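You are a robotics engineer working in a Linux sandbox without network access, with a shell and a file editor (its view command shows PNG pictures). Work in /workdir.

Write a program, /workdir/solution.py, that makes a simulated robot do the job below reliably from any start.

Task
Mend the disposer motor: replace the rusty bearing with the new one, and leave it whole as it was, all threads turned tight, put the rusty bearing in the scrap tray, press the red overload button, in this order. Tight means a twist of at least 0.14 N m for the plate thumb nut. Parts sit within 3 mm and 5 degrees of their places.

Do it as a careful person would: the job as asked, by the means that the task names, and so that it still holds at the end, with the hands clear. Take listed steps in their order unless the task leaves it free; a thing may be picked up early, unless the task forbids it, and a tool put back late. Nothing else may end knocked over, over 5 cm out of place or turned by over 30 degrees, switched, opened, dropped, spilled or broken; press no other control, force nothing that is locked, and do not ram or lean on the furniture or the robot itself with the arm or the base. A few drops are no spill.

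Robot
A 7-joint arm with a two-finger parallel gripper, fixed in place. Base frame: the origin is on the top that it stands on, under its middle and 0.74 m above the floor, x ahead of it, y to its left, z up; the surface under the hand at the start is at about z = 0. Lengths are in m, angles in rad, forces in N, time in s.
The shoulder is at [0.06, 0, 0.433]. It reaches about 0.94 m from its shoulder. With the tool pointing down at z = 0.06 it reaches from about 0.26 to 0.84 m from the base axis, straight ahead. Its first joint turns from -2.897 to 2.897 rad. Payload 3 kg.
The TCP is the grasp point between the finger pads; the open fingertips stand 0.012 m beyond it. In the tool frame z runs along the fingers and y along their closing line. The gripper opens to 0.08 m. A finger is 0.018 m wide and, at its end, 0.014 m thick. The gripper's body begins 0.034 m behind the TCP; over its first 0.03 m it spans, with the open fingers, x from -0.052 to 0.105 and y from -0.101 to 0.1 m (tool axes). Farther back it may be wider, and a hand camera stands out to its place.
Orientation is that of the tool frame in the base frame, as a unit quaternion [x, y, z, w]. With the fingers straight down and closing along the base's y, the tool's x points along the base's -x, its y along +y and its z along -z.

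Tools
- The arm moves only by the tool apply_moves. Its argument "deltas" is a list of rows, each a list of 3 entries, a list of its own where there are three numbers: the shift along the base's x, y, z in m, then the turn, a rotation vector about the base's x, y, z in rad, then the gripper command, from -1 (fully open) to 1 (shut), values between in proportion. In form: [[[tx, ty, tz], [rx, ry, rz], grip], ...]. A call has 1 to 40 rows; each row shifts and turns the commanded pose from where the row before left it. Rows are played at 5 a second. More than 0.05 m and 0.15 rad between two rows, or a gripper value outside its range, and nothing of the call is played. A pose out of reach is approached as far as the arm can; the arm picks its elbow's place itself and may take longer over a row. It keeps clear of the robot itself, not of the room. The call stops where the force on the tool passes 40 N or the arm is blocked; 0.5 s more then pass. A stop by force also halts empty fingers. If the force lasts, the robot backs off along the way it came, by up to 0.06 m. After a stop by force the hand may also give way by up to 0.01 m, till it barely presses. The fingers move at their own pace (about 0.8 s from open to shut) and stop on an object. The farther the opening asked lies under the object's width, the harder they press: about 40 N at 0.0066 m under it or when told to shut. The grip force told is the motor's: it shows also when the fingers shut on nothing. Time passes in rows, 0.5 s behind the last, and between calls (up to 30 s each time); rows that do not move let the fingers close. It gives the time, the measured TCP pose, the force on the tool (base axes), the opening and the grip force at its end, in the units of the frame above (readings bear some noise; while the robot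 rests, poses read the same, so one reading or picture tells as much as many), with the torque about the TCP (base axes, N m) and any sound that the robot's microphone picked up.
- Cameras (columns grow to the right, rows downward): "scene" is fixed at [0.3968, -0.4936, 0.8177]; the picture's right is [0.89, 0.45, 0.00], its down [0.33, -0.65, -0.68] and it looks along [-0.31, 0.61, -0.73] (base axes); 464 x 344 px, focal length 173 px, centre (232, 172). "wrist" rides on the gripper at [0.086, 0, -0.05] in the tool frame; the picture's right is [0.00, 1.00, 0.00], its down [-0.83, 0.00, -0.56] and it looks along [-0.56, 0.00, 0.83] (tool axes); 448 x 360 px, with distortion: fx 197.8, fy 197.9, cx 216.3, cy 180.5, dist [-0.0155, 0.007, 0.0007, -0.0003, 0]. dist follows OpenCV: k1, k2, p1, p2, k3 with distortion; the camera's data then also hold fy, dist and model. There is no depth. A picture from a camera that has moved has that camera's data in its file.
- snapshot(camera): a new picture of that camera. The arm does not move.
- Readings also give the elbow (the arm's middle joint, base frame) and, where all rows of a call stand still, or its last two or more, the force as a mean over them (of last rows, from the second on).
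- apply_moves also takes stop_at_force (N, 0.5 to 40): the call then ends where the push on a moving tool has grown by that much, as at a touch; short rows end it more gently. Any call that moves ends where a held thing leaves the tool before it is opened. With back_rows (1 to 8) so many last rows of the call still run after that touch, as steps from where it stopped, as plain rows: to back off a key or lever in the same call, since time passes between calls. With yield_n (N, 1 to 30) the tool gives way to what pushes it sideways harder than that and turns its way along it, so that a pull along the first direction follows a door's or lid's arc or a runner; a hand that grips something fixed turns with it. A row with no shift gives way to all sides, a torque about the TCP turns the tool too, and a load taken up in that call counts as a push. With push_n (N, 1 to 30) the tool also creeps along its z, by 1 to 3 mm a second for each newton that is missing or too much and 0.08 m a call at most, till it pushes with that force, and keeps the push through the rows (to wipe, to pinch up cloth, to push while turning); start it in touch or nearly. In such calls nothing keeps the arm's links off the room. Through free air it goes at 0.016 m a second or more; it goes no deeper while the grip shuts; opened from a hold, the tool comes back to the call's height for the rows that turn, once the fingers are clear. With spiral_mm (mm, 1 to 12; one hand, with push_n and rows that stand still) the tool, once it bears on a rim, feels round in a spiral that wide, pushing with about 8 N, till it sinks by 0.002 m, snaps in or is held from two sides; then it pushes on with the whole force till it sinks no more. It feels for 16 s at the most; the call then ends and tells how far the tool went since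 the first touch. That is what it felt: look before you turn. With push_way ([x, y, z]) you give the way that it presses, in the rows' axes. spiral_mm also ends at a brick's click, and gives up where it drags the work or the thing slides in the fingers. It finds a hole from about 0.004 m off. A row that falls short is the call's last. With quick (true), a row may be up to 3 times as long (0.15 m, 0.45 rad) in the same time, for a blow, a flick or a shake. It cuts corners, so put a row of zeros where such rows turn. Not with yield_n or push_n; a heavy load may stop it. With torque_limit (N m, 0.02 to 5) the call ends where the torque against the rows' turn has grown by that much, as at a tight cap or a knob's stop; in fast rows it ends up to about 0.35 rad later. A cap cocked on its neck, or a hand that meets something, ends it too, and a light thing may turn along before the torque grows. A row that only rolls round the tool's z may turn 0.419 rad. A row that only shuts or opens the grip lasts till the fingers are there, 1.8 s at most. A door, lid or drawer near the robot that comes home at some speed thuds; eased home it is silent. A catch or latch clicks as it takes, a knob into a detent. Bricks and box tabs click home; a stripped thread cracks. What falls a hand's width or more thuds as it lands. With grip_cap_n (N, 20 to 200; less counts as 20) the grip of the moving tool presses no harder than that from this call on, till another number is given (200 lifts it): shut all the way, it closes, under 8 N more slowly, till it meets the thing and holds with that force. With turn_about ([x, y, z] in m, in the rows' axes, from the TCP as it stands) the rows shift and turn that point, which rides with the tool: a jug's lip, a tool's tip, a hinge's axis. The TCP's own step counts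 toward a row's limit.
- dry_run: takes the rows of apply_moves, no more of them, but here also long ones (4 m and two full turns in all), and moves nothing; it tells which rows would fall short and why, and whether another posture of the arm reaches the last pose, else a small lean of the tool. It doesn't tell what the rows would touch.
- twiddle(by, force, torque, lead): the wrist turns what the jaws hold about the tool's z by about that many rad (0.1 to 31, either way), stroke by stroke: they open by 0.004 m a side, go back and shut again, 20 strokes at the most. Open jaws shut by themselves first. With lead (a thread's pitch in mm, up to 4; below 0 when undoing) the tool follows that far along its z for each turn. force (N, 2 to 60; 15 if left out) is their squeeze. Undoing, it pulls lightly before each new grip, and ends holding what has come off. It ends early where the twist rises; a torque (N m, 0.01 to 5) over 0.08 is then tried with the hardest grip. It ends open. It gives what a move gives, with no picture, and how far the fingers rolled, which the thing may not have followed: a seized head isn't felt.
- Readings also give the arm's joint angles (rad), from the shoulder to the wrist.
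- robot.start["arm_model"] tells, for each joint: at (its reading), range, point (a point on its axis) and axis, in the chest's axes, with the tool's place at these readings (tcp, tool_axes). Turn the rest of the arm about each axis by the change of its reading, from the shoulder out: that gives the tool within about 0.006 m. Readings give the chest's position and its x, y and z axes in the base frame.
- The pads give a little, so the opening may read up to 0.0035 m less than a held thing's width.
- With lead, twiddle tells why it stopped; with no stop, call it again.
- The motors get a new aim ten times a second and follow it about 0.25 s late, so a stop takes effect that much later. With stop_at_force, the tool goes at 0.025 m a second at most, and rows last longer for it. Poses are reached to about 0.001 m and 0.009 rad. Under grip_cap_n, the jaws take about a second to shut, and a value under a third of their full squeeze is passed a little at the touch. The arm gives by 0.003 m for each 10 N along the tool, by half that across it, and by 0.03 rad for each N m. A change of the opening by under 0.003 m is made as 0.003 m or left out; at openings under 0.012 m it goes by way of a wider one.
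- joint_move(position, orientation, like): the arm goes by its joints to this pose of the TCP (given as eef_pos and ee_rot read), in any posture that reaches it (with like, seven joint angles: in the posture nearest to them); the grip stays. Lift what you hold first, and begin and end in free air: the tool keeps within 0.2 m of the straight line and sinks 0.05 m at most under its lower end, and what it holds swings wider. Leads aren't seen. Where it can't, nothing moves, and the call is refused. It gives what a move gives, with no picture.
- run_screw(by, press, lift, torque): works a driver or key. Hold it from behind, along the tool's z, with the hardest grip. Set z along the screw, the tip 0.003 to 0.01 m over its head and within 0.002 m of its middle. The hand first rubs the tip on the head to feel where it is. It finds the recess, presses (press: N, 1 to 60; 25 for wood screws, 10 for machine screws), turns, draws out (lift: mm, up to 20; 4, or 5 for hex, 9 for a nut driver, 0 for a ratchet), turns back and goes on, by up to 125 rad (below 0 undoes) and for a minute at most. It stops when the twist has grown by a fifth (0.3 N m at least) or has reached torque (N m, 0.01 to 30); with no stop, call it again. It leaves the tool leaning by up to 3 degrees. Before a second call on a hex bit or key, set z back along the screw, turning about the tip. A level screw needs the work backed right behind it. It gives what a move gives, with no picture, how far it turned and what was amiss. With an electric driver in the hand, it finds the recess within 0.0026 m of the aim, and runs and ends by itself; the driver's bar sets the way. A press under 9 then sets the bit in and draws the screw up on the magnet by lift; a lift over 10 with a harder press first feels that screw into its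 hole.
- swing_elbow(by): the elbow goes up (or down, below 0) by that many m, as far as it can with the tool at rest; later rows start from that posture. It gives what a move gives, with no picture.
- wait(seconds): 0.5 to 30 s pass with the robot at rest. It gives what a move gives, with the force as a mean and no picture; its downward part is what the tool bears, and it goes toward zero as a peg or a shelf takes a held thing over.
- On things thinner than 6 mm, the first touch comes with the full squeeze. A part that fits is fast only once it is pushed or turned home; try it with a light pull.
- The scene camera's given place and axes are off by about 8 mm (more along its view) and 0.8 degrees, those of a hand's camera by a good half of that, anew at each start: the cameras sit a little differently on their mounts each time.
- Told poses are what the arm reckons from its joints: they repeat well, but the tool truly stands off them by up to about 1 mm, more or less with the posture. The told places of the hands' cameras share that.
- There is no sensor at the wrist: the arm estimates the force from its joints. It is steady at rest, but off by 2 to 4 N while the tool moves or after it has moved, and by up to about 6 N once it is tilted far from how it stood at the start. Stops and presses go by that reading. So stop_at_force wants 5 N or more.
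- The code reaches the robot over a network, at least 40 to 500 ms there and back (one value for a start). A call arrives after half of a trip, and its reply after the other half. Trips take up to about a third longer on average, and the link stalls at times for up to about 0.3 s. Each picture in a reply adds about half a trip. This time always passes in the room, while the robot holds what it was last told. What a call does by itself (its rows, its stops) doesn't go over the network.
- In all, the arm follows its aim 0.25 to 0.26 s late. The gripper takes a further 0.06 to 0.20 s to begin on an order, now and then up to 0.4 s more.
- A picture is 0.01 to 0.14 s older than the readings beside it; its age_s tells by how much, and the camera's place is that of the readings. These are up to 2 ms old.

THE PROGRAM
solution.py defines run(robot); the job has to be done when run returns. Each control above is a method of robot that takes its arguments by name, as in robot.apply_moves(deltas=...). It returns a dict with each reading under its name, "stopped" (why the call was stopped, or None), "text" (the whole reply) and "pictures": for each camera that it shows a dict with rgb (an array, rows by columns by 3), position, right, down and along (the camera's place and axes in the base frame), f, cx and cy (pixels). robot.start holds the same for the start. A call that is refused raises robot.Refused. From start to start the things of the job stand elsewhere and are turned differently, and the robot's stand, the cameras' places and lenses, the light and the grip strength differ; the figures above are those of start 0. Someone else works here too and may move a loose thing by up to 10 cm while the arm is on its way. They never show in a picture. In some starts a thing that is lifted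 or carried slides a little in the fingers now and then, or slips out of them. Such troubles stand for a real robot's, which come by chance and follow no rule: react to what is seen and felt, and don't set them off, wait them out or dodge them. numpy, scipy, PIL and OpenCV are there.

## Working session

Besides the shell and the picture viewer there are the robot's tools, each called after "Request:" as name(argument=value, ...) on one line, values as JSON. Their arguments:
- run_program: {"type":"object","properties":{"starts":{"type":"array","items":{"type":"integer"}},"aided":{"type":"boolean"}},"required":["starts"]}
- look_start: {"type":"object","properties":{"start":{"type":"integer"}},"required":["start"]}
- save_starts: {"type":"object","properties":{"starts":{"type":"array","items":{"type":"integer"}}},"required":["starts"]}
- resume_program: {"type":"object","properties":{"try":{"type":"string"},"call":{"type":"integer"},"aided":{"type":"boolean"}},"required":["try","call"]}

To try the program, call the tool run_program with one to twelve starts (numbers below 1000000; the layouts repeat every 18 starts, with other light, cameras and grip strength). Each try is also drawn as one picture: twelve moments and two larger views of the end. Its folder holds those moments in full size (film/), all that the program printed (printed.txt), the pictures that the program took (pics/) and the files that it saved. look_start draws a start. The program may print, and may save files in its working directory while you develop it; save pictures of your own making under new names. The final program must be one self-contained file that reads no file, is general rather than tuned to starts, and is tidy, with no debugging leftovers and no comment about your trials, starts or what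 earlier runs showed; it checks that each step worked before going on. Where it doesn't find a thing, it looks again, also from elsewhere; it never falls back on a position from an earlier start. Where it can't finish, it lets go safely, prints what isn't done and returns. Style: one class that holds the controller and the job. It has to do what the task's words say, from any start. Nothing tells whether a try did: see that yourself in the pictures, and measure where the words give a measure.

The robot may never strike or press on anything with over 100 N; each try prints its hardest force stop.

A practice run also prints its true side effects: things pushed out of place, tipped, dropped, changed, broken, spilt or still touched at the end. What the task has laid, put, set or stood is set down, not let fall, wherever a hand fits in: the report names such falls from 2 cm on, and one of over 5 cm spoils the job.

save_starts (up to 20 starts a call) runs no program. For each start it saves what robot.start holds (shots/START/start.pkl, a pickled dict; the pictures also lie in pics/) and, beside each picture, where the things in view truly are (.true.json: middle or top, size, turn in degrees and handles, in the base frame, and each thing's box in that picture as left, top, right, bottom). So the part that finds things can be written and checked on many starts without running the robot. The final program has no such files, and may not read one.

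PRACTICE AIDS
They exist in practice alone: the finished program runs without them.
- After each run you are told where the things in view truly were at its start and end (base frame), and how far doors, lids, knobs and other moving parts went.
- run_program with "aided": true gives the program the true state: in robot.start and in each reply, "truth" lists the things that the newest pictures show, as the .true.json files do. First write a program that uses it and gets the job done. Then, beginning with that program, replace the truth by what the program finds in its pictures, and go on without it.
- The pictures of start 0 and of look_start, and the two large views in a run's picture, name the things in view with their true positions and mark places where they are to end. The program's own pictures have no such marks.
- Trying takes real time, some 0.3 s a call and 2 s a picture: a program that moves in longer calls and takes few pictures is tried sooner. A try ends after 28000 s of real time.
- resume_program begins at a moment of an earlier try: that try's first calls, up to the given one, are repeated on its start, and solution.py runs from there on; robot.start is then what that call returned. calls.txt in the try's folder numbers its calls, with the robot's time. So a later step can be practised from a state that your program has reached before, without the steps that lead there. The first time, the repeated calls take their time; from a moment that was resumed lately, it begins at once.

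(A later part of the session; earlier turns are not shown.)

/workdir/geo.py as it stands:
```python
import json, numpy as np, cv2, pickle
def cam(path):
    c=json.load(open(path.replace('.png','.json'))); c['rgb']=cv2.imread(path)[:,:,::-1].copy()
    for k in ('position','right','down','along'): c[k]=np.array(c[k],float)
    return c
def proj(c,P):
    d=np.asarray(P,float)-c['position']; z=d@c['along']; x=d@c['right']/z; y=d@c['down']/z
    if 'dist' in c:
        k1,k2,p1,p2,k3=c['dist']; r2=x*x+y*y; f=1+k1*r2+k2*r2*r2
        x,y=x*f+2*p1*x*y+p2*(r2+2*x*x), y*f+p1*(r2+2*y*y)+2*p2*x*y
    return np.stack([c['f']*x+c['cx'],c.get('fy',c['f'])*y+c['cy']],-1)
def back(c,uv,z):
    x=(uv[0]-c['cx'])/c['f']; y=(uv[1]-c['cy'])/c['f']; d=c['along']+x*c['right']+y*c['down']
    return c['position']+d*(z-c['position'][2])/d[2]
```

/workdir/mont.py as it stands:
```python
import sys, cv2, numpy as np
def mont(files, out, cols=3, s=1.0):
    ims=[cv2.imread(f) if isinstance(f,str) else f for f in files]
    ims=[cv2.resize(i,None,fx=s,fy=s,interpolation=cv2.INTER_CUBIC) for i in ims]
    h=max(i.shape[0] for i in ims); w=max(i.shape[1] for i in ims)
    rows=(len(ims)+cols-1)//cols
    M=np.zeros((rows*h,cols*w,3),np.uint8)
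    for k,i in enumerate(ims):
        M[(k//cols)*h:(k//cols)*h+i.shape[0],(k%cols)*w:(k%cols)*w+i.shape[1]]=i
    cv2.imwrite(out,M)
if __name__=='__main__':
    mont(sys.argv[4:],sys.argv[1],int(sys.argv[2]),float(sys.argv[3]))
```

Request:
run_program(starts=[18,19,20,22,23,24,27,28,29,32,33,34], aided=true)

```text
start 18: the program ran to its end; ended at 27 s after 16 calls; force stops 0; side effects: none; picture: runs/010_start18/film.png
truly, at the start (base frame, m): jammed disposer motor middle [0.482, 0.182, 0.083], turned -43.0 degrees; new bearing middle [0.244, 0.137, 0.01], turned -11.0 degrees; motor end plate middle [0.482, 0.182, 0.16], turned -43.0 degrees; plate thumb nut middle [0.432, 0.228, 0.16], turned -43.0 degrees; plate thumb nut middle [0.533, 0.135, 0.16], turned -43.0 degrees; jam scrap top [0.708, 0.22, 0.004], turned 19.0 degrees; red overload button middle [0.469, 0.123, 0.153], slid to -0.0 (shut 0.0, open 0.004)
truly, at the end (base frame, m): jammed disposer motor middle [0.482, 0.182, 0.083], turned -43.0 degrees; new bearing middle [0.244, 0.137, 0.01], turned -11.0 degrees; motor end plate middle [0.482, 0.182, 0.16], turned -43.0 degrees; plate thumb nut middle [0.432, 0.228, 0.16], turned -43.0 degrees; plate thumb nut middle [0.533, 0.135, 0.16], turned -43.0 degrees; jam scrap top [0.708, 0.22, 0.004], turned 19.0 degrees; red overload button middle [0.469, 0.123, 0.153], slid to -0.0 (shut 0.0, open 0.004); scrap tray middle [0.708, 0.22, 0.011], turned 19.0 degrees; spare bearing tray middle [0.244, 0.137, 0.006], turned -11.0 degrees; blue work t-shirt middle [0.402, 0.477, 0.04], its own corners (two of the hem, then the upper outer ends) [[0.392, 0.36, 0.002], [0.383, 0.488, 0.002], [0.506, 0.376, 0.002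], [0.331, 0.404, 0.001]], the middle of its top edge [0.426, 0.61, 0.005], 13% lying open; disposer motor leaflet middle [0.762, 0.454, 0.133], turned -7.0 degrees
truly, parts that move: red overload button slides from 0 (shut) to 4 (open) mm: -0 at the start, -0 to -0 on the way, -0 at the end

start 19: the program ran to its end; ended at 28 s after 16 calls; force stops 0; side effects: none; picture: runs/010_start19/film.png
truly, at the start (base frame, m): jammed disposer motor middle [0.46, 0.064, 0.083], turned -6.0 degrees; new bearing middle [0.256, 0.088, 0.01], turned 1.0 degrees; motor end plate middle [0.46, 0.064, 0.16], turned -6.0 degrees; plate thumb nut middle [0.391, 0.071, 0.16], turned -6.0 degrees; plate thumb nut middle [0.528, 0.057, 0.16], turned -6.0 degrees; jam scrap top [0.665, 0.113, 0.004], turned -21.0 degrees; red overload button middle [0.484, 0.009, 0.153], slid to -0.0 (shut 0.0, open 0.004)
truly, at the end (base frame, m): jammed disposer motor middle [0.46, 0.064, 0.083], turned -6.0 degrees; new bearing middle [0.256, 0.088, 0.01], turned 1.0 degrees; motor end plate middle [0.46, 0.064, 0.16], turned -6.0 degrees; plate thumb nut middle [0.391, 0.071, 0.16], turned -6.0 degrees; plate thumb nut middle [0.528, 0.057, 0.16], turned -6.0 degrees; jam scrap top [0.665, 0.113, 0.004], turned -21.0 degrees; red overload button middle [0.484, 0.009, 0.153], slid to -0.0 (shut 0.0, open 0.004); spare bearing tray middle [0.256, 0.088, 0.006], turned 1.0 degrees; scrap tray middle [0.665, 0.113, 0.011], turned -21.0 degrees; blue work t-shirt middle [0.402, 0.377, 0.04], its own corners (two of the hem, then the upper outer ends) [[0.392, 0.26, 0.002], [0.383, 0.388, 0.002], [0.506, 0.276, 0.002], [0.331, 0.304, 0.001]], the middle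 of its top edge [0.426, 0.51, 0.005], 13% lying open
truly, parts that move: red overload button slides from 0 (shut) to 4 (open) mm: -0 at the start, -0 to -0 on the way, -0 at the end

start 20: the program ran to its end; ended at 27 s after 16 calls; force stops 0; side effects: none; picture: runs/010_start20/film.png
truly, at the start (base frame, m): jammed disposer motor middle [0.272, 0.494, 0.083], turned 55.0 degrees; new bearing middle [0.057, 0.248, 0.01], turned 36.0 degrees; motor end plate middle [0.272, 0.494, 0.16], turned 55.0 degrees; plate thumb nut middle [0.232, 0.438, 0.16], turned 55.0 degrees; plate thumb nut middle [0.312, 0.55, 0.16], turned 55.0 degrees; jam scrap top [0.371, 0.698, 0.004], turned 66.0 degrees; red overload button middle [0.332, 0.488, 0.153], slid to -0.0 (shut 0.0, open 0.004)
truly, at the end (base frame, m): jammed disposer motor middle [0.272, 0.494, 0.083], turned 55.0 degrees; new bearing middle [0.057, 0.248, 0.01], turned 36.0 degrees; motor end plate middle [0.272, 0.494, 0.16], turned 55.0 degrees; plate thumb nut middle [0.232, 0.438, 0.16], turned 55.0 degrees; plate thumb nut middle [0.312, 0.55, 0.16], turned 55.0 degrees; jam scrap top [0.371, 0.698, 0.004], turned 66.0 degrees; red overload button middle [0.332, 0.488, 0.153], slid to -0.0 (shut 0.0, open 0.004); scrap tray middle [0.371, 0.698, 0.011], turned 66.0 degrees; disposer motor leaflet middle [0.163, 0.861, 0.133], turned 55.0 degrees; spare bearing tray middle [0.057, 0.248, 0.006], turned 36.0 degrees
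truly, parts that move: red overload button slides from 0 (shut) to 4 (open) mm: -0 at the start, -0 to -0 on the way, -0 at the end

start 22: the program ran to its end; ended at 23 s after 16 calls; force stops 0; side effects: none; picture: runs/010_start22/film.png
truly, at the start (base frame, m): jammed disposer motor middle [0.183, 0.42, 0.083], turned 59.0 degrees; new bearing middle [-0.057, 0.262, 0.01], turned 17.0 degrees; motor end plate middle [0.183, 0.42, 0.16], turned 59.0 degrees; plate thumb nut middle [0.148, 0.361, 0.16], turned 59.0 degrees; plate thumb nut middle [0.219, 0.479, 0.16], turned 59.0 degrees; jam scrap top [0.348, 0.56, 0.004], turned 63.0 degrees; grinding chamber leaflet middle [-0.08, 0.738, 0.813], turned 45.0 degrees
truly, at the end (base frame, m): jammed disposer motor middle [0.183, 0.42, 0.083], turned 59.0 degrees; new bearing middle [-0.057, 0.262, 0.01], turned 17.0 degrees; motor end plate middle [0.183, 0.42, 0.16], turned 59.0 degrees; plate thumb nut middle [0.148, 0.361, 0.16], turned 59.0 degrees; plate thumb nut middle [0.219, 0.479, 0.16], turned 59.0 degrees; jam scrap top [0.348, 0.56, 0.004], turned 63.0 degrees; red overload button middle [0.243, 0.419, 0.153], slid to -0.0 (shut 0.0, open 0.004); scrap tray middle [0.348, 0.56, 0.011], turned 63.0 degrees; spare bearing tray middle [-0.057, 0.262, 0.006], turned 17.0 degrees; disposer motor leaflet middle [0.102, 0.788, 0.133], turned 54.0 degrees; blue work t-shirt middle [-0.159, 0.515, 0.04], its own corners (two of the hem, then the upper outer ends) [[-0.084, 0.425, 0.002], [-0.18, 0.51, 0.002], [-0.015, 0.518, 0.002], [-0.158, 0.414, 0.001]], the middle of its top edge [-0.237, 0.627, 0.005], 13% lying open
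truly, parts that move: red overload button slides from 0 (shut) to 4 (open) mm: -0 at the start, -0 to -0 on the way, -0 at the end

start 23: the program ran to its end; ended at 25 s after 16 calls; force stops 0; side effects: none; picture: runs/010_start23/film.png
truly, at the start (base frame, m): jammed disposer motor middle [0.251, 0.47, 0.083], turned 54.0 degrees; new bearing middle [0.061, 0.25, 0.01], turned 56.0 degrees; motor end plate middle [0.251, 0.47, 0.16], turned 54.0 degrees; plate thumb nut middle [0.211, 0.414, 0.16], turned 54.0 degrees; plate thumb nut middle [0.292, 0.526, 0.16], turned 54.0 degrees; jam scrap top [0.419, 0.623, 0.004], turned 36.0 degrees; blue work t-shirt middle [-0.089, 0.586, 0.04], its own corners (two of the hem, then the upper outer ends) [[-0.013, 0.496, 0.002], [-0.11, 0.58, 0.002], [0.056, 0.588, 0.002], [-0.087, 0.485, 0.001]], the middle of its top edge [-0.166, 0.697, 0.005], 13% lying open
truly, at the end (base frame, m): jammed disposer motor middle [0.251, 0.47, 0.083], turned 54.0 degrees; new bearing middle [0.061, 0.25, 0.01], turned 56.0 degrees; motor end plate middle [0.251, 0.47, 0.16], turned 54.0 degrees; plate thumb nut middle [0.211, 0.414, 0.16], turned 54.0 degrees; plate thumb nut middle [0.292, 0.526, 0.16], turned 54.0 degrees; jam scrap top [0.419, 0.623, 0.004], turned 36.0 degrees; red overload button middle [0.311, 0.464, 0.153], slid to -0.0 (shut 0.0, open 0.004); scrap tray middle [0.419, 0.623, 0.011], turned 36.0 degrees; spare bearing tray middle [0.061, 0.25, 0.006], turned 56.0 degrees; disposer motor leaflet middle [0.192, 0.833, 0.133], turned 45.0 degrees; blue work t-shirt middle [-0.089, 0.586, 0.04], its own corners (two of the hem, then the upper outer ends) [[-0.013, 0.496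, 0.002], [-0.11, 0.58, 0.002], [0.056, 0.588, 0.002], [-0.087, 0.485, 0.001]], the middle of its top edge [-0.166, 0.697, 0.005], 13% lying open
truly, parts that move: red overload button slides from 0 (shut) to 4 (open) mm: -0 at the start, -0 to -0 on the way, -0 at the end

start 24: the program ran to its end; ended at 21 s after 16 calls; force stops 0; side effects: none; picture: runs/010_start24/film.png
truly, at the start (base frame, m): jammed disposer motor middle [0.174, 0.466, 0.083], turned -14.0 degrees; new bearing middle [0.044, 0.246, 0.01], turned 24.0 degrees; motor end plate middle [0.174, 0.466, 0.16], turned -14.0 degrees; plate thumb nut middle [0.107, 0.482, 0.16], turned -14.0 degrees; plate thumb nut middle [0.242, 0.45, 0.16], turned -14.0 degrees; jam scrap top [0.364, 0.692, 0.004], turned 55.0 degrees; red overload button middle [0.191, 0.408, 0.153], slid to -0.0 (shut 0.0, open 0.004)
truly, at the end (base frame, m): jammed disposer motor middle [0.174, 0.466, 0.083], turned -14.0 degrees; new bearing middle [0.044, 0.246, 0.01], turned 24.0 degrees; motor end plate middle [0.174, 0.466, 0.16], turned -14.0 degrees; plate thumb nut middle [0.107, 0.482, 0.16], turned -14.0 degrees; plate thumb nut middle [0.242, 0.45, 0.16], turned -14.0 degrees; jam scrap top [0.364, 0.692, 0.004], turned 55.0 degrees; red overload button middle [0.191, 0.408, 0.153], slid to -0.0 (shut 0.0, open 0.004); blue work t-shirt middle [-0.089, 0.586, 0.04], its own corners (two of the hem, then the upper outer ends) [[-0.013, 0.496, 0.002], [-0.11, 0.58, 0.002], [0.056, 0.588, 0.002], [-0.087, 0.484, 0.001]], the middle of its top edge [-0.166, 0.697, 0.005], 13% lying open; spare bearing tray middle [0.044, 0.246, 0.006], turned 24.0 degrees; scrap tray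 middle [0.364, 0.692, 0.011], turned 55.0 degrees; disposer motor leaflet middle [0.166, 0.85, 0.133], turned 53.0 degrees
truly, parts that move: red overload button slides from 0 (shut) to 4 (open) mm: -0 at the start, -0 to -0 on the way, -0 at the end

start 27: the program ran to its end; ended at 20 s after 16 calls; force stops 0; side effects: none; picture: runs/010_start27/film.png
truly, at the start (base frame, m): jammed disposer motor middle [0.411, -0.142, 0.083], turned -64.0 degrees; new bearing middle [0.3, 0.056, 0.01], turned -16.0 degrees; motor end plate middle [0.411, -0.142, 0.16], turned -64.0 degrees; plate thumb nut middle [0.381, -0.08, 0.16], turned -64.0 degrees; plate thumb nut middle [0.442, -0.203, 0.16], turned -64.0 degrees; jam scrap top [0.627, -0.295, 0.004], turned -14.0 degrees; red overload button middle [0.378, -0.191, 0.153], slid to -0.0 (shut 0.0, open 0.004); blue work t-shirt middle [0.551, 0.124, 0.04], its own corners (two of the hem, then the upper outer ends) [[0.461, 0.048, 0.002], [0.545, 0.145, 0.002], [0.553, -0.021, 0.002], [0.449, 0.122, 0.001]], the middle of its top edge [0.662, 0.202, 0.005], 13% lying open; grinding chamber leaflet middle [0.773, 0.045, 0.813], turned -45.0 degrees
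truly, at the end (base frame, m): jammed disposer motor middle [0.411, -0.142, 0.083], turned -64.0 degrees; new bearing middle [0.3, 0.056, 0.01], turned -16.0 degrees; motor end plate middle [0.411, -0.142, 0.16], turned -64.0 degrees; plate thumb nut middle [0.381, -0.08, 0.16], turned -64.0 degrees; plate thumb nut middle [0.442, -0.203, 0.16], turned -64.0 degrees; jam scrap top [0.627, -0.295, 0.004], turned -14.0 degrees; red overload button middle [0.378, -0.191, 0.153], slid to -0.0 (shut 0.0, open 0.004); spare bearing tray middle [0.3, 0.056, 0.006], turned -16.0 degrees; scrap tray middle [0.627, -0.295, 0.011], turned -14.0 degrees; blue work t-shirt middle [0.551, 0.124, 0.04], its own corners (two of the hem, then the upper outer ends) [[0.461, 0.048, 0.002], [0.545, 0.145, 0.002], [0.553, -0.021, 0.002], [0.449, 0.122, 0.001]], the middle of its top edge [0.662, 0.202, 0.005], 13% lying open
truly, parts that move: red overload button slides from 0 (shut) to 4 (open) mm: -0 at the start, -0 to -0 on the way, -0 at the end

start 28: the program ran to its end; ended at 23 s after 16 calls; force stops 0; side effects: none; picture: runs/010_start28/film.png
truly, at the start (base frame, m): jammed disposer motor middle [0.399, 0.15, 0.083], turned -6.0 degrees; new bearing middle [0.203, 0.156, 0.01], turned -4.0 degrees; motor end plate middle [0.399, 0.15, 0.16], turned -6.0 degrees; plate thumb nut middle [0.33, 0.157, 0.16], turned -6.0 degrees; plate thumb nut middle [0.467, 0.143, 0.16], turned -6.0 degrees; jam scrap top [0.629, 0.212, 0.004], turned -47.0 degrees; red overload button middle [0.423, 0.096, 0.153], slid to -0.0 (shut 0.0, open 0.004); blue work t-shirt middle [0.352, 0.427, 0.04], its own corners (two of the hem, then the upper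 outer ends) [[0.342, 0.31, 0.002], [0.333, 0.438, 0.002], [0.456, 0.326, 0.002], [0.281, 0.354, 0.001]], the middle of its top edge [0.376, 0.561, 0.005], 13% lying open
truly, at the end (base frame, m): jammed disposer motor middle [0.399, 0.15, 0.083], turned -6.0 degrees; new bearing middle [0.203, 0.156, 0.01], turned -4.0 degrees; motor end plate middle [0.399, 0.15, 0.16], turned -6.0 degrees; plate thumb nut middle [0.33, 0.157, 0.16], turned -6.0 degrees; plate thumb nut middle [0.467, 0.143, 0.16], turned -6.0 degrees; jam scrap top [0.629, 0.212, 0.004], turned -47.0 degrees; red overload button middle [0.423, 0.096, 0.153], slid to -0.0 (shut 0.0, open 0.004); spare bearing tray middle [0.203, 0.156, 0.006], turned -4.0 degrees; scrap tray middle [0.629, 0.212, 0.011], turned -47.0 degrees; blue work t-shirt middle [0.352, 0.427, 0.04], its own corners (two of the hem, then the upper outer ends) [[0.342, 0.31, 0.002], [0.333, 0.438, 0.002], [0.456, 0.326, 0.002], [0.281, 0.354, 0.001]], the middle of its top edge [0.376, 0.561, 0.005], 13% lying open
truly, parts that move: red overload button slides from 0 (shut) to 4 (open) mm: -0 at the start, -0 to -0 on the way, -0 at the end

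start 29: the program ran to its end; ended at 22 s after 16 calls; force stops 0; side effects: none; picture: runs/010_start29/film.png
truly, at the start (base frame, m): jammed disposer motor middle [0.276, 0.47, 0.083], turned 65.0 degrees; new bearing middle [-0.009, 0.279, 0.01], turned 51.0 degrees; motor end plate middle [0.276, 0.47, 0.16], turned 65.0 degrees; plate thumb nut middle [0.246, 0.408, 0.16], turned 65.0 degrees; plate thumb nut middle [0.306, 0.532, 0.16], turned 65.0 degrees; jam scrap top [0.432, 0.621, 0.004], turned 45.0 degrees; red overload button middle [0.336, 0.475, 0.153], slid to -0.0 (shut 0.0, open 0.004)
truly, at the end (base frame, m): jammed disposer motor middle [0.276, 0.47, 0.083], turned 65.0 degrees; new bearing middle [-0.009, 0.279, 0.01], turned 51.0 degrees; motor end plate middle [0.276, 0.47, 0.16], turned 65.0 degrees; plate thumb nut middle [0.246, 0.408, 0.16], turned 65.0 degrees; plate thumb nut middle [0.306, 0.532, 0.16], turned 65.0 degrees; jam scrap top [0.432, 0.621, 0.004], turned 45.0 degrees; red overload button middle [0.336, 0.475, 0.153], slid to -0.0 (shut 0.0, open 0.004); scrap tray middle [0.432, 0.621, 0.011], turned 45.0 degrees; disposer motor leaflet middle [0.158, 0.85, 0.133], turned 29.0 degrees
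truly, parts that move: red overload button slides from 0 (shut) to 4 (open) mm: -0 at the start, -0 to -0 on the way, -0 at the end

start 32: the program ran to its end; ended at 28 s after 16 calls; force stops 0; side effects: none; picture: runs/010_start32/film.png
truly, at the start (base frame, m): jammed disposer motor middle [0.516, 0.197, 0.083], turned 19.0 degrees; new bearing middle [0.191, 0.181, 0.01], turned 28.0 degrees; motor end plate middle [0.516, 0.197, 0.16], turned 19.0 degrees; plate thumb nut middle [0.451, 0.174, 0.16], turned 19.0 degrees; plate thumb nut middle [0.582, 0.22, 0.16], turned 19.0 degrees; jam scrap top [0.774, 0.2, 0.004], turned -38.0 degrees; red overload button middle [0.562, 0.158, 0.153], slid to -0.0 (shut 0.0, open 0.004)
truly, at the end (base frame, m): jammed disposer motor middle [0.516, 0.197, 0.083], turned 19.0 degrees; new bearing middle [0.191, 0.181, 0.01], turned 28.0 degrees; motor end plate middle [0.516, 0.197, 0.16], turned 19.0 degrees; plate thumb nut middle [0.451, 0.174, 0.16], turned 19.0 degrees; plate thumb nut middle [0.582, 0.22, 0.16], turned 19.0 degrees; jam scrap top [0.774, 0.2, 0.004], turned -38.0 degrees; red overload button middle [0.562, 0.158, 0.153], slid to -0.0 (shut 0.0, open 0.004); scrap tray middle [0.774, 0.2, 0.011], turned -38.0 degrees; disposer motor leaflet middle [0.742, 0.468, 0.133], turned 1.0 degrees; blue work t-shirt middle [0.352, 0.477, 0.04], its own corners (two of the hem, then the upper outer ends) [[0.342, 0.36, 0.002], [0.333, 0.488, 0.002], [0.456, 0.376, 0.002], [0.281, 0.404, 0.001]], the middle of its top edge [0.376, 0.61, 0.005], 13% lying open; spare bearing tray middle [0.191, 0.181, 0.006], turned 28.0 degrees
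truly, parts that move: red overload button slides from 0 (shut) to 4 (open) mm: -0 at the start, -0 to -0 on the way, -0 at the end

start 33: the program ran to its end; ended at 24 s after 16 calls; force stops 0; side effects: none; picture: runs/010_start33/film.png
truly, at the start (base frame, m): jammed disposer motor middle [0.563, 0.109, 0.083], turned 44.0 degrees; new bearing middle [0.299, 0.119, 0.01], turned 27.0 degrees; motor end plate middle [0.563, 0.109, 0.16], turned 44.0 degrees; plate thumb nut middle [0.514, 0.061, 0.16], turned 44.0 degrees; plate thumb nut middle [0.613, 0.157, 0.16], turned 44.0 degrees; jam scrap top [0.793, 0.153, 0.004], turned 19.0 degrees; blue work t-shirt middle [0.402, 0.427, 0.04], its own corners (two of the hem, then the upper outer ends) [[0.392, 0.31, 0.002], [0.383, 0.438, 0.002], [0.506, 0.326, 0.002], [0.331, 0.354, 0.001]], the middle of its top edge [0.426, 0.56, 0.005], 13% lying open
truly, at the end (base frame, m): jammed disposer motor middle [0.563, 0.109, 0.083], turned 44.0 degrees; new bearing middle [0.299, 0.119, 0.01], turned 27.0 degrees; motor end plate middle [0.563, 0.109, 0.16], turned 44.0 degrees; plate thumb nut middle [0.514, 0.061, 0.16], turned 44.0 degrees; plate thumb nut middle [0.613, 0.157, 0.16], turned 44.0 degrees; jam scrap top [0.793, 0.153, 0.004], turned 19.0 degrees; red overload button middle [0.621, 0.092, 0.153], slid to -0.0 (shut 0.0, open 0.004); scrap tray middle [0.793, 0.153, 0.011], turned 19.0 degrees; spare bearing tray middle [0.299, 0.119, 0.006], turned 27.0 degrees; disposer motor leaflet middle [0.789, 0.379, 0.133], turned -2.0 degrees; blue work t-shirt middle [0.402, 0.427, 0.04], its own corners (two of the hem, then the upper outer ends) [[0.392, 0.31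, 0.002], [0.383, 0.438, 0.002], [0.506, 0.326, 0.002], [0.331, 0.354, 0.001]], the middle of its top edge [0.426, 0.56, 0.005], 13% lying open
truly, parts that move: red overload button slides from 0 (shut) to 4 (open) mm: -0 at the start, -0 to -0 on the way, -0 at the end

start 34: the program ran to its end; ended at 24 s after 16 calls; force stops 0; side effects: none; picture: runs/010_start34/film.png
truly, at the start (base frame, m): jammed disposer motor middle [0.173, 0.391, 0.083], turned 48.0 degrees; new bearing middle [-0.028, 0.307, 0.01], turned 62.0 degrees; motor end plate middle [0.173, 0.391, 0.16], turned 48.0 degrees; plate thumb nut middle [0.127, 0.34, 0.16], turned 48.0 degrees; plate thumb nut middle [0.219, 0.442, 0.16], turned 48.0 degrees; jam scrap top [0.326, 0.572, 0.004], turned 31.0 degrees; red overload button middle [0.232, 0.378, 0.153], slid to -0.0 (shut 0.0, open 0.004)
truly, at the end (base frame, m): jammed disposer motor middle [0.173, 0.391, 0.083], turned 48.0 degrees; new bearing middle [-0.028, 0.307, 0.01], turned 62.0 degrees; motor end plate middle [0.173, 0.391, 0.16], turned 48.0 degrees; plate thumb nut middle [0.127, 0.34, 0.16], turned 48.0 degrees; plate thumb nut middle [0.219, 0.442, 0.16], turned 48.0 degrees; jam scrap top [0.326, 0.572, 0.004], turned 31.0 degrees; red overload button middle [0.232, 0.378, 0.153], slid to -0.0 (shut 0.0, open 0.004); spare bearing tray middle [-0.028, 0.307, 0.006], turned 62.0 degrees; scrap tray middle [0.326, 0.572, 0.011], turned 31.0 degrees; blue work t-shirt middle [-0.124, 0.551, 0.04], its own corners (two of the hem, then the upper outer ends) [[-0.048, 0.461, 0.002], [-0.145, 0.545, 0.002], [0.02, 0.553, 0.002], [-0.122, 0.449, 0.001]], the middle of its top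 edge [-0.202, 0.662, 0.005], 13% lying open; disposer motor leaflet middle [0.152, 0.787, 0.133], turned 38.0 degrees
truly, parts that move: red overload button slides from 0 (shut) to 4 (open) mm: -0 at the start, -0 to -0 on the way, -0 at the end
```

```bash
cd /workdir; ls runs; grep -l -E "reach|stopped" runs/*/log.txt; tail -1 runs/01*_start18/calls.txt; python3 - <<'E'
import pickle,glob
from mont import mont
fs=sorted(glob.glob('runs/*/shots.pkl'))
D=[pickle.load(open(f,'rb')) for f in fs]
print(D[0][1][0][2].keys())
mont([d[1][1][2]['pictures']['wrist']['rgb'][:,:,::-1].copy() for d in D],'v/a.png',4,0.9)
mont([d[1][2+i%4][2]['pictures']['wrist']['rgb'][:,:,::-1].copy() for i,d in enumerate(D)],'v/b.png',4,0.9)
E
```

```text
002_start3
003_start3
004_start3
005_start3
006_start3
007_start12
008_start3
009_start3
010_start18
010_start19
010_start20
010_start22
010_start23
010_start24
010_start27
010_start28
010_start29
010_start32
010_start33
010_start34
runs/004_start3/log.txt
runs/005_start3/log.txt
runs/006_start3/log.txt
runs/008_start3/log.txt
runs/009_start3/log.txt
16 26.2 s snapshot
dict_keys(['stopped', 'text', 'taken', 'truth', 'pictures'])
```

View /workdir/v/a.png

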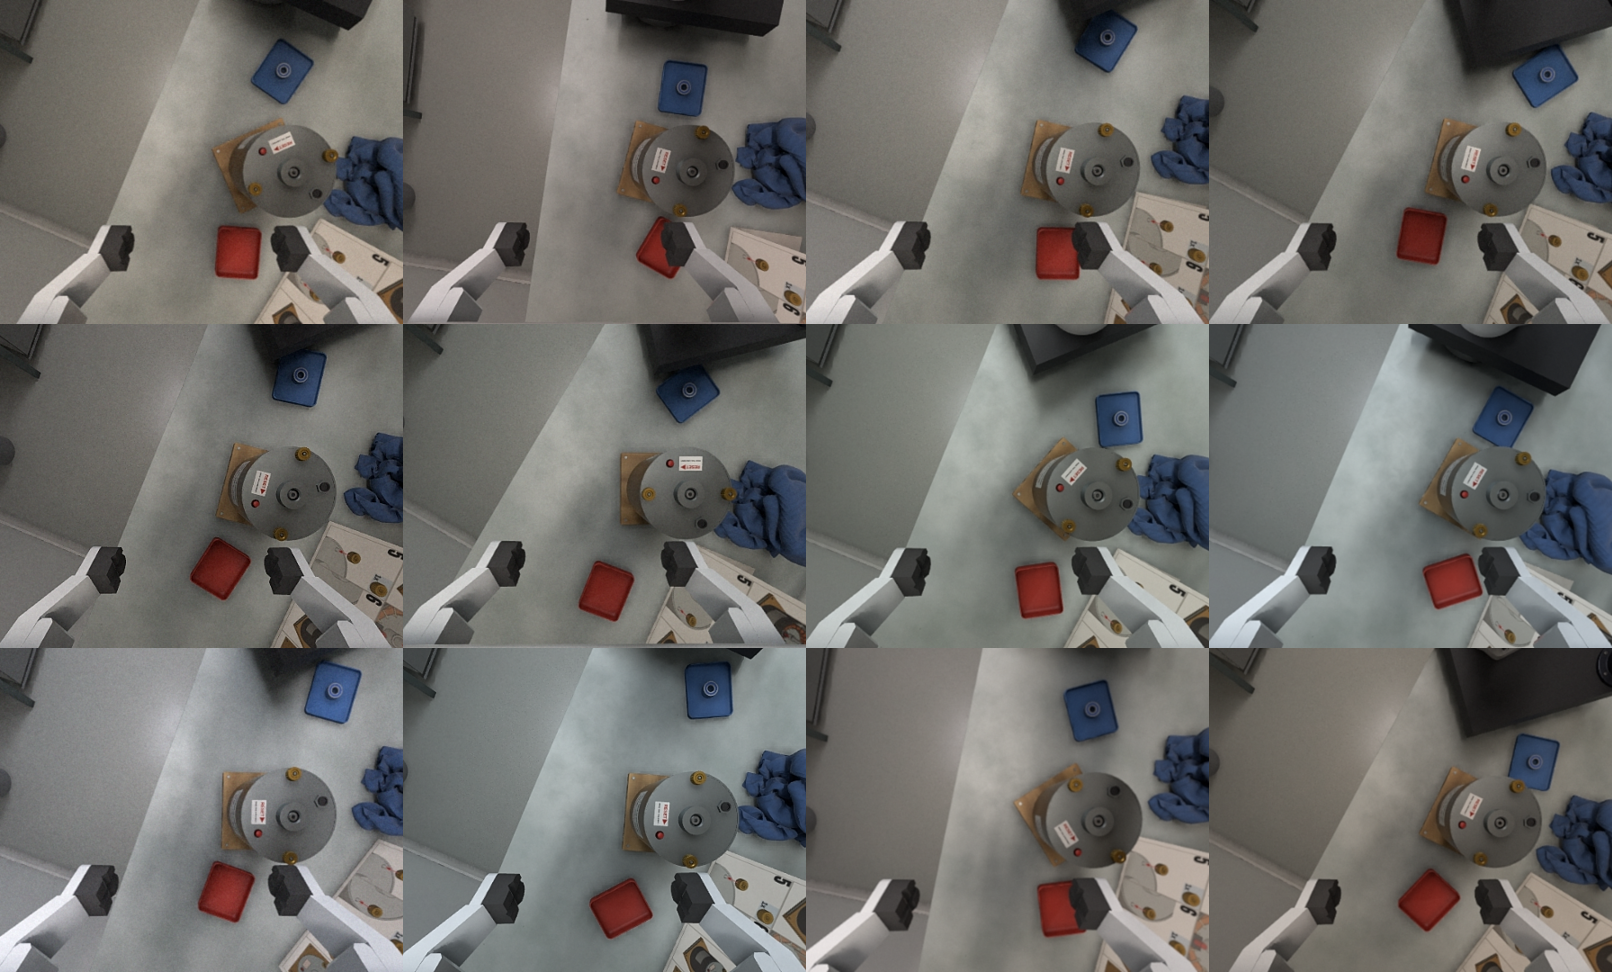

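View /workdir/v/b.png

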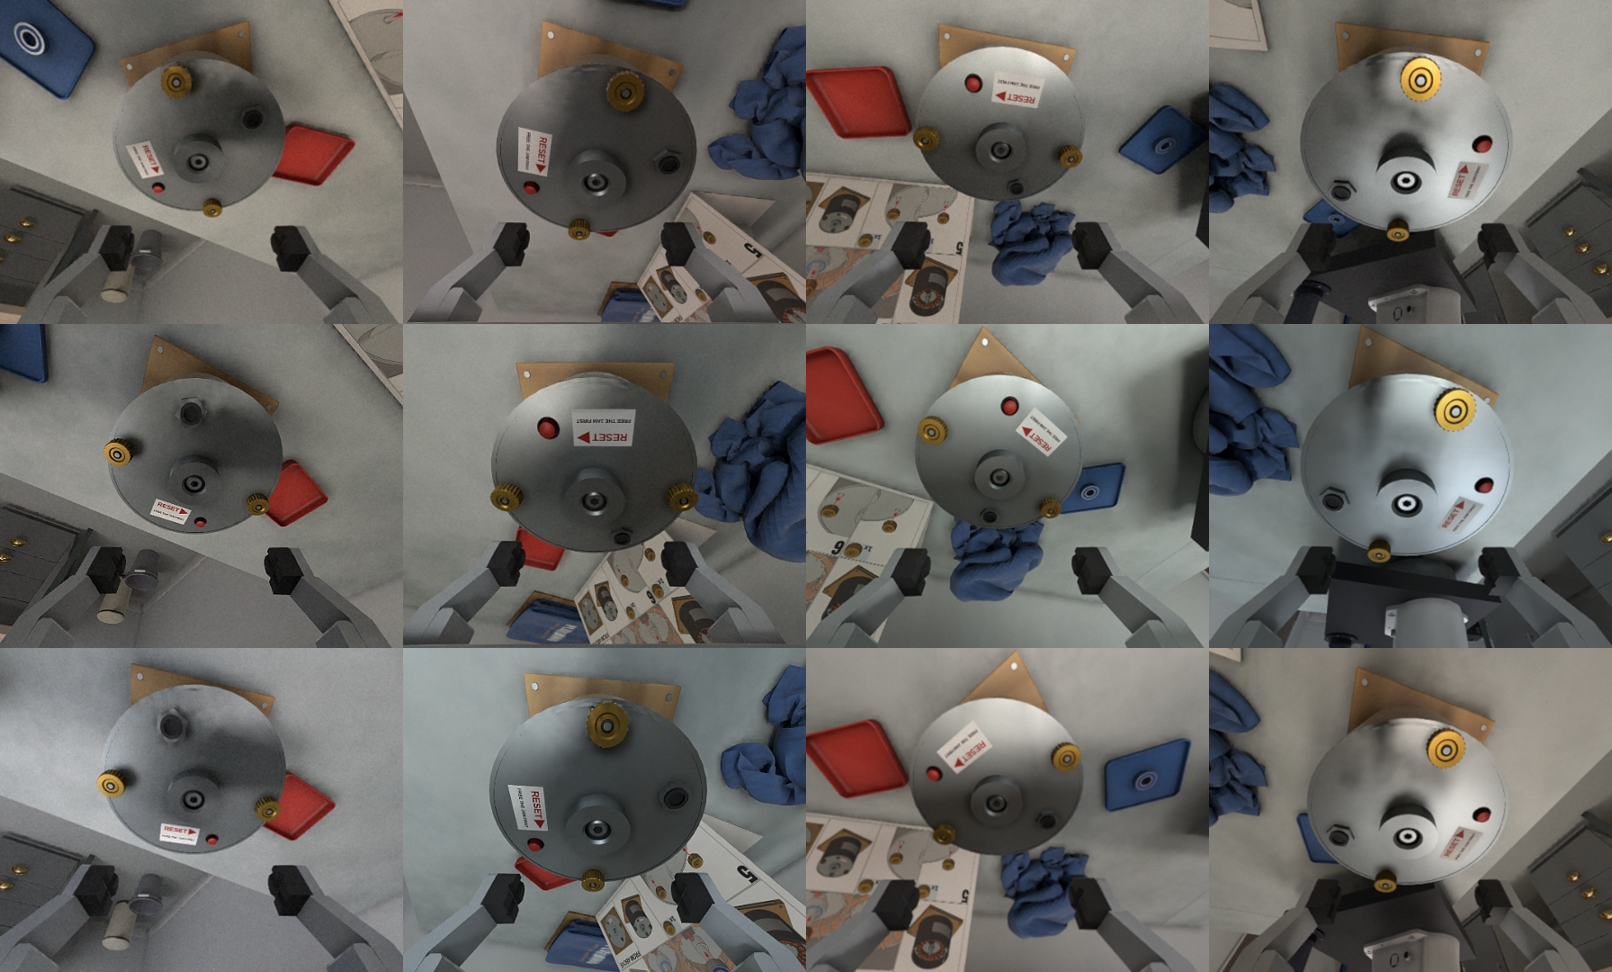

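```bash
cd /workdir; cat >> geo.py <<'E'
def rect(c,cen,yaw,z,half,res):
    n=int(round(2*half/res))+1; g=(np.arange(n)-(n-1)/2)*res
    X,Y=np.meshgrid(g,-g); co,si=np.cos(yaw),np.sin(yaw)
    P=np.stack([cen[0]+co*X-si*Y,cen[1]+si*X+co*Y,np.full_like(X,z)],-1)
    uv=proj(c,P).astype(np.float32)
    return cv2.remap(c['rgb'],uv[...,0],uv[...,1],cv2.INTER_CUBIC)
def grid(im,half,res,step=0.01):
    im=im.copy(); n=im.shape[0]
    for a in np.arange(-int(half/step),int(half/step)+1):
        for b in np.arange(-int(half/step),int(half/step)+1):
            cv2.circle(im,(int(round((n-1)/2+a*step/res)),int(round((n-1)/2+b*step/res))),1 if (a or b) else 3,(0,255,0),-1)
    return im
E
python3 - <<'E'
from geo import *
from mont import mont
import glob
c=cam('runs/003_start3/pics/004_wrist.png')
a=grid(rect(c,(0.4795,0.222),np.radians(-3.9),0.154,0.09,0.000225),0.09,0.000225)
f=sorted(glob.glob('runs/005_start3/pics/*wrist.png'))
c=cam(f[-4])
b=grid(rect(c,(0.4795,0.222),np.radians(-3.9),0.150,0.09,0.000225),0.09,0.000225)
mont([a[:,:,::-1],b[:,:,::-1]],'v/a.png',2)
E
```

```text
(no output)
```

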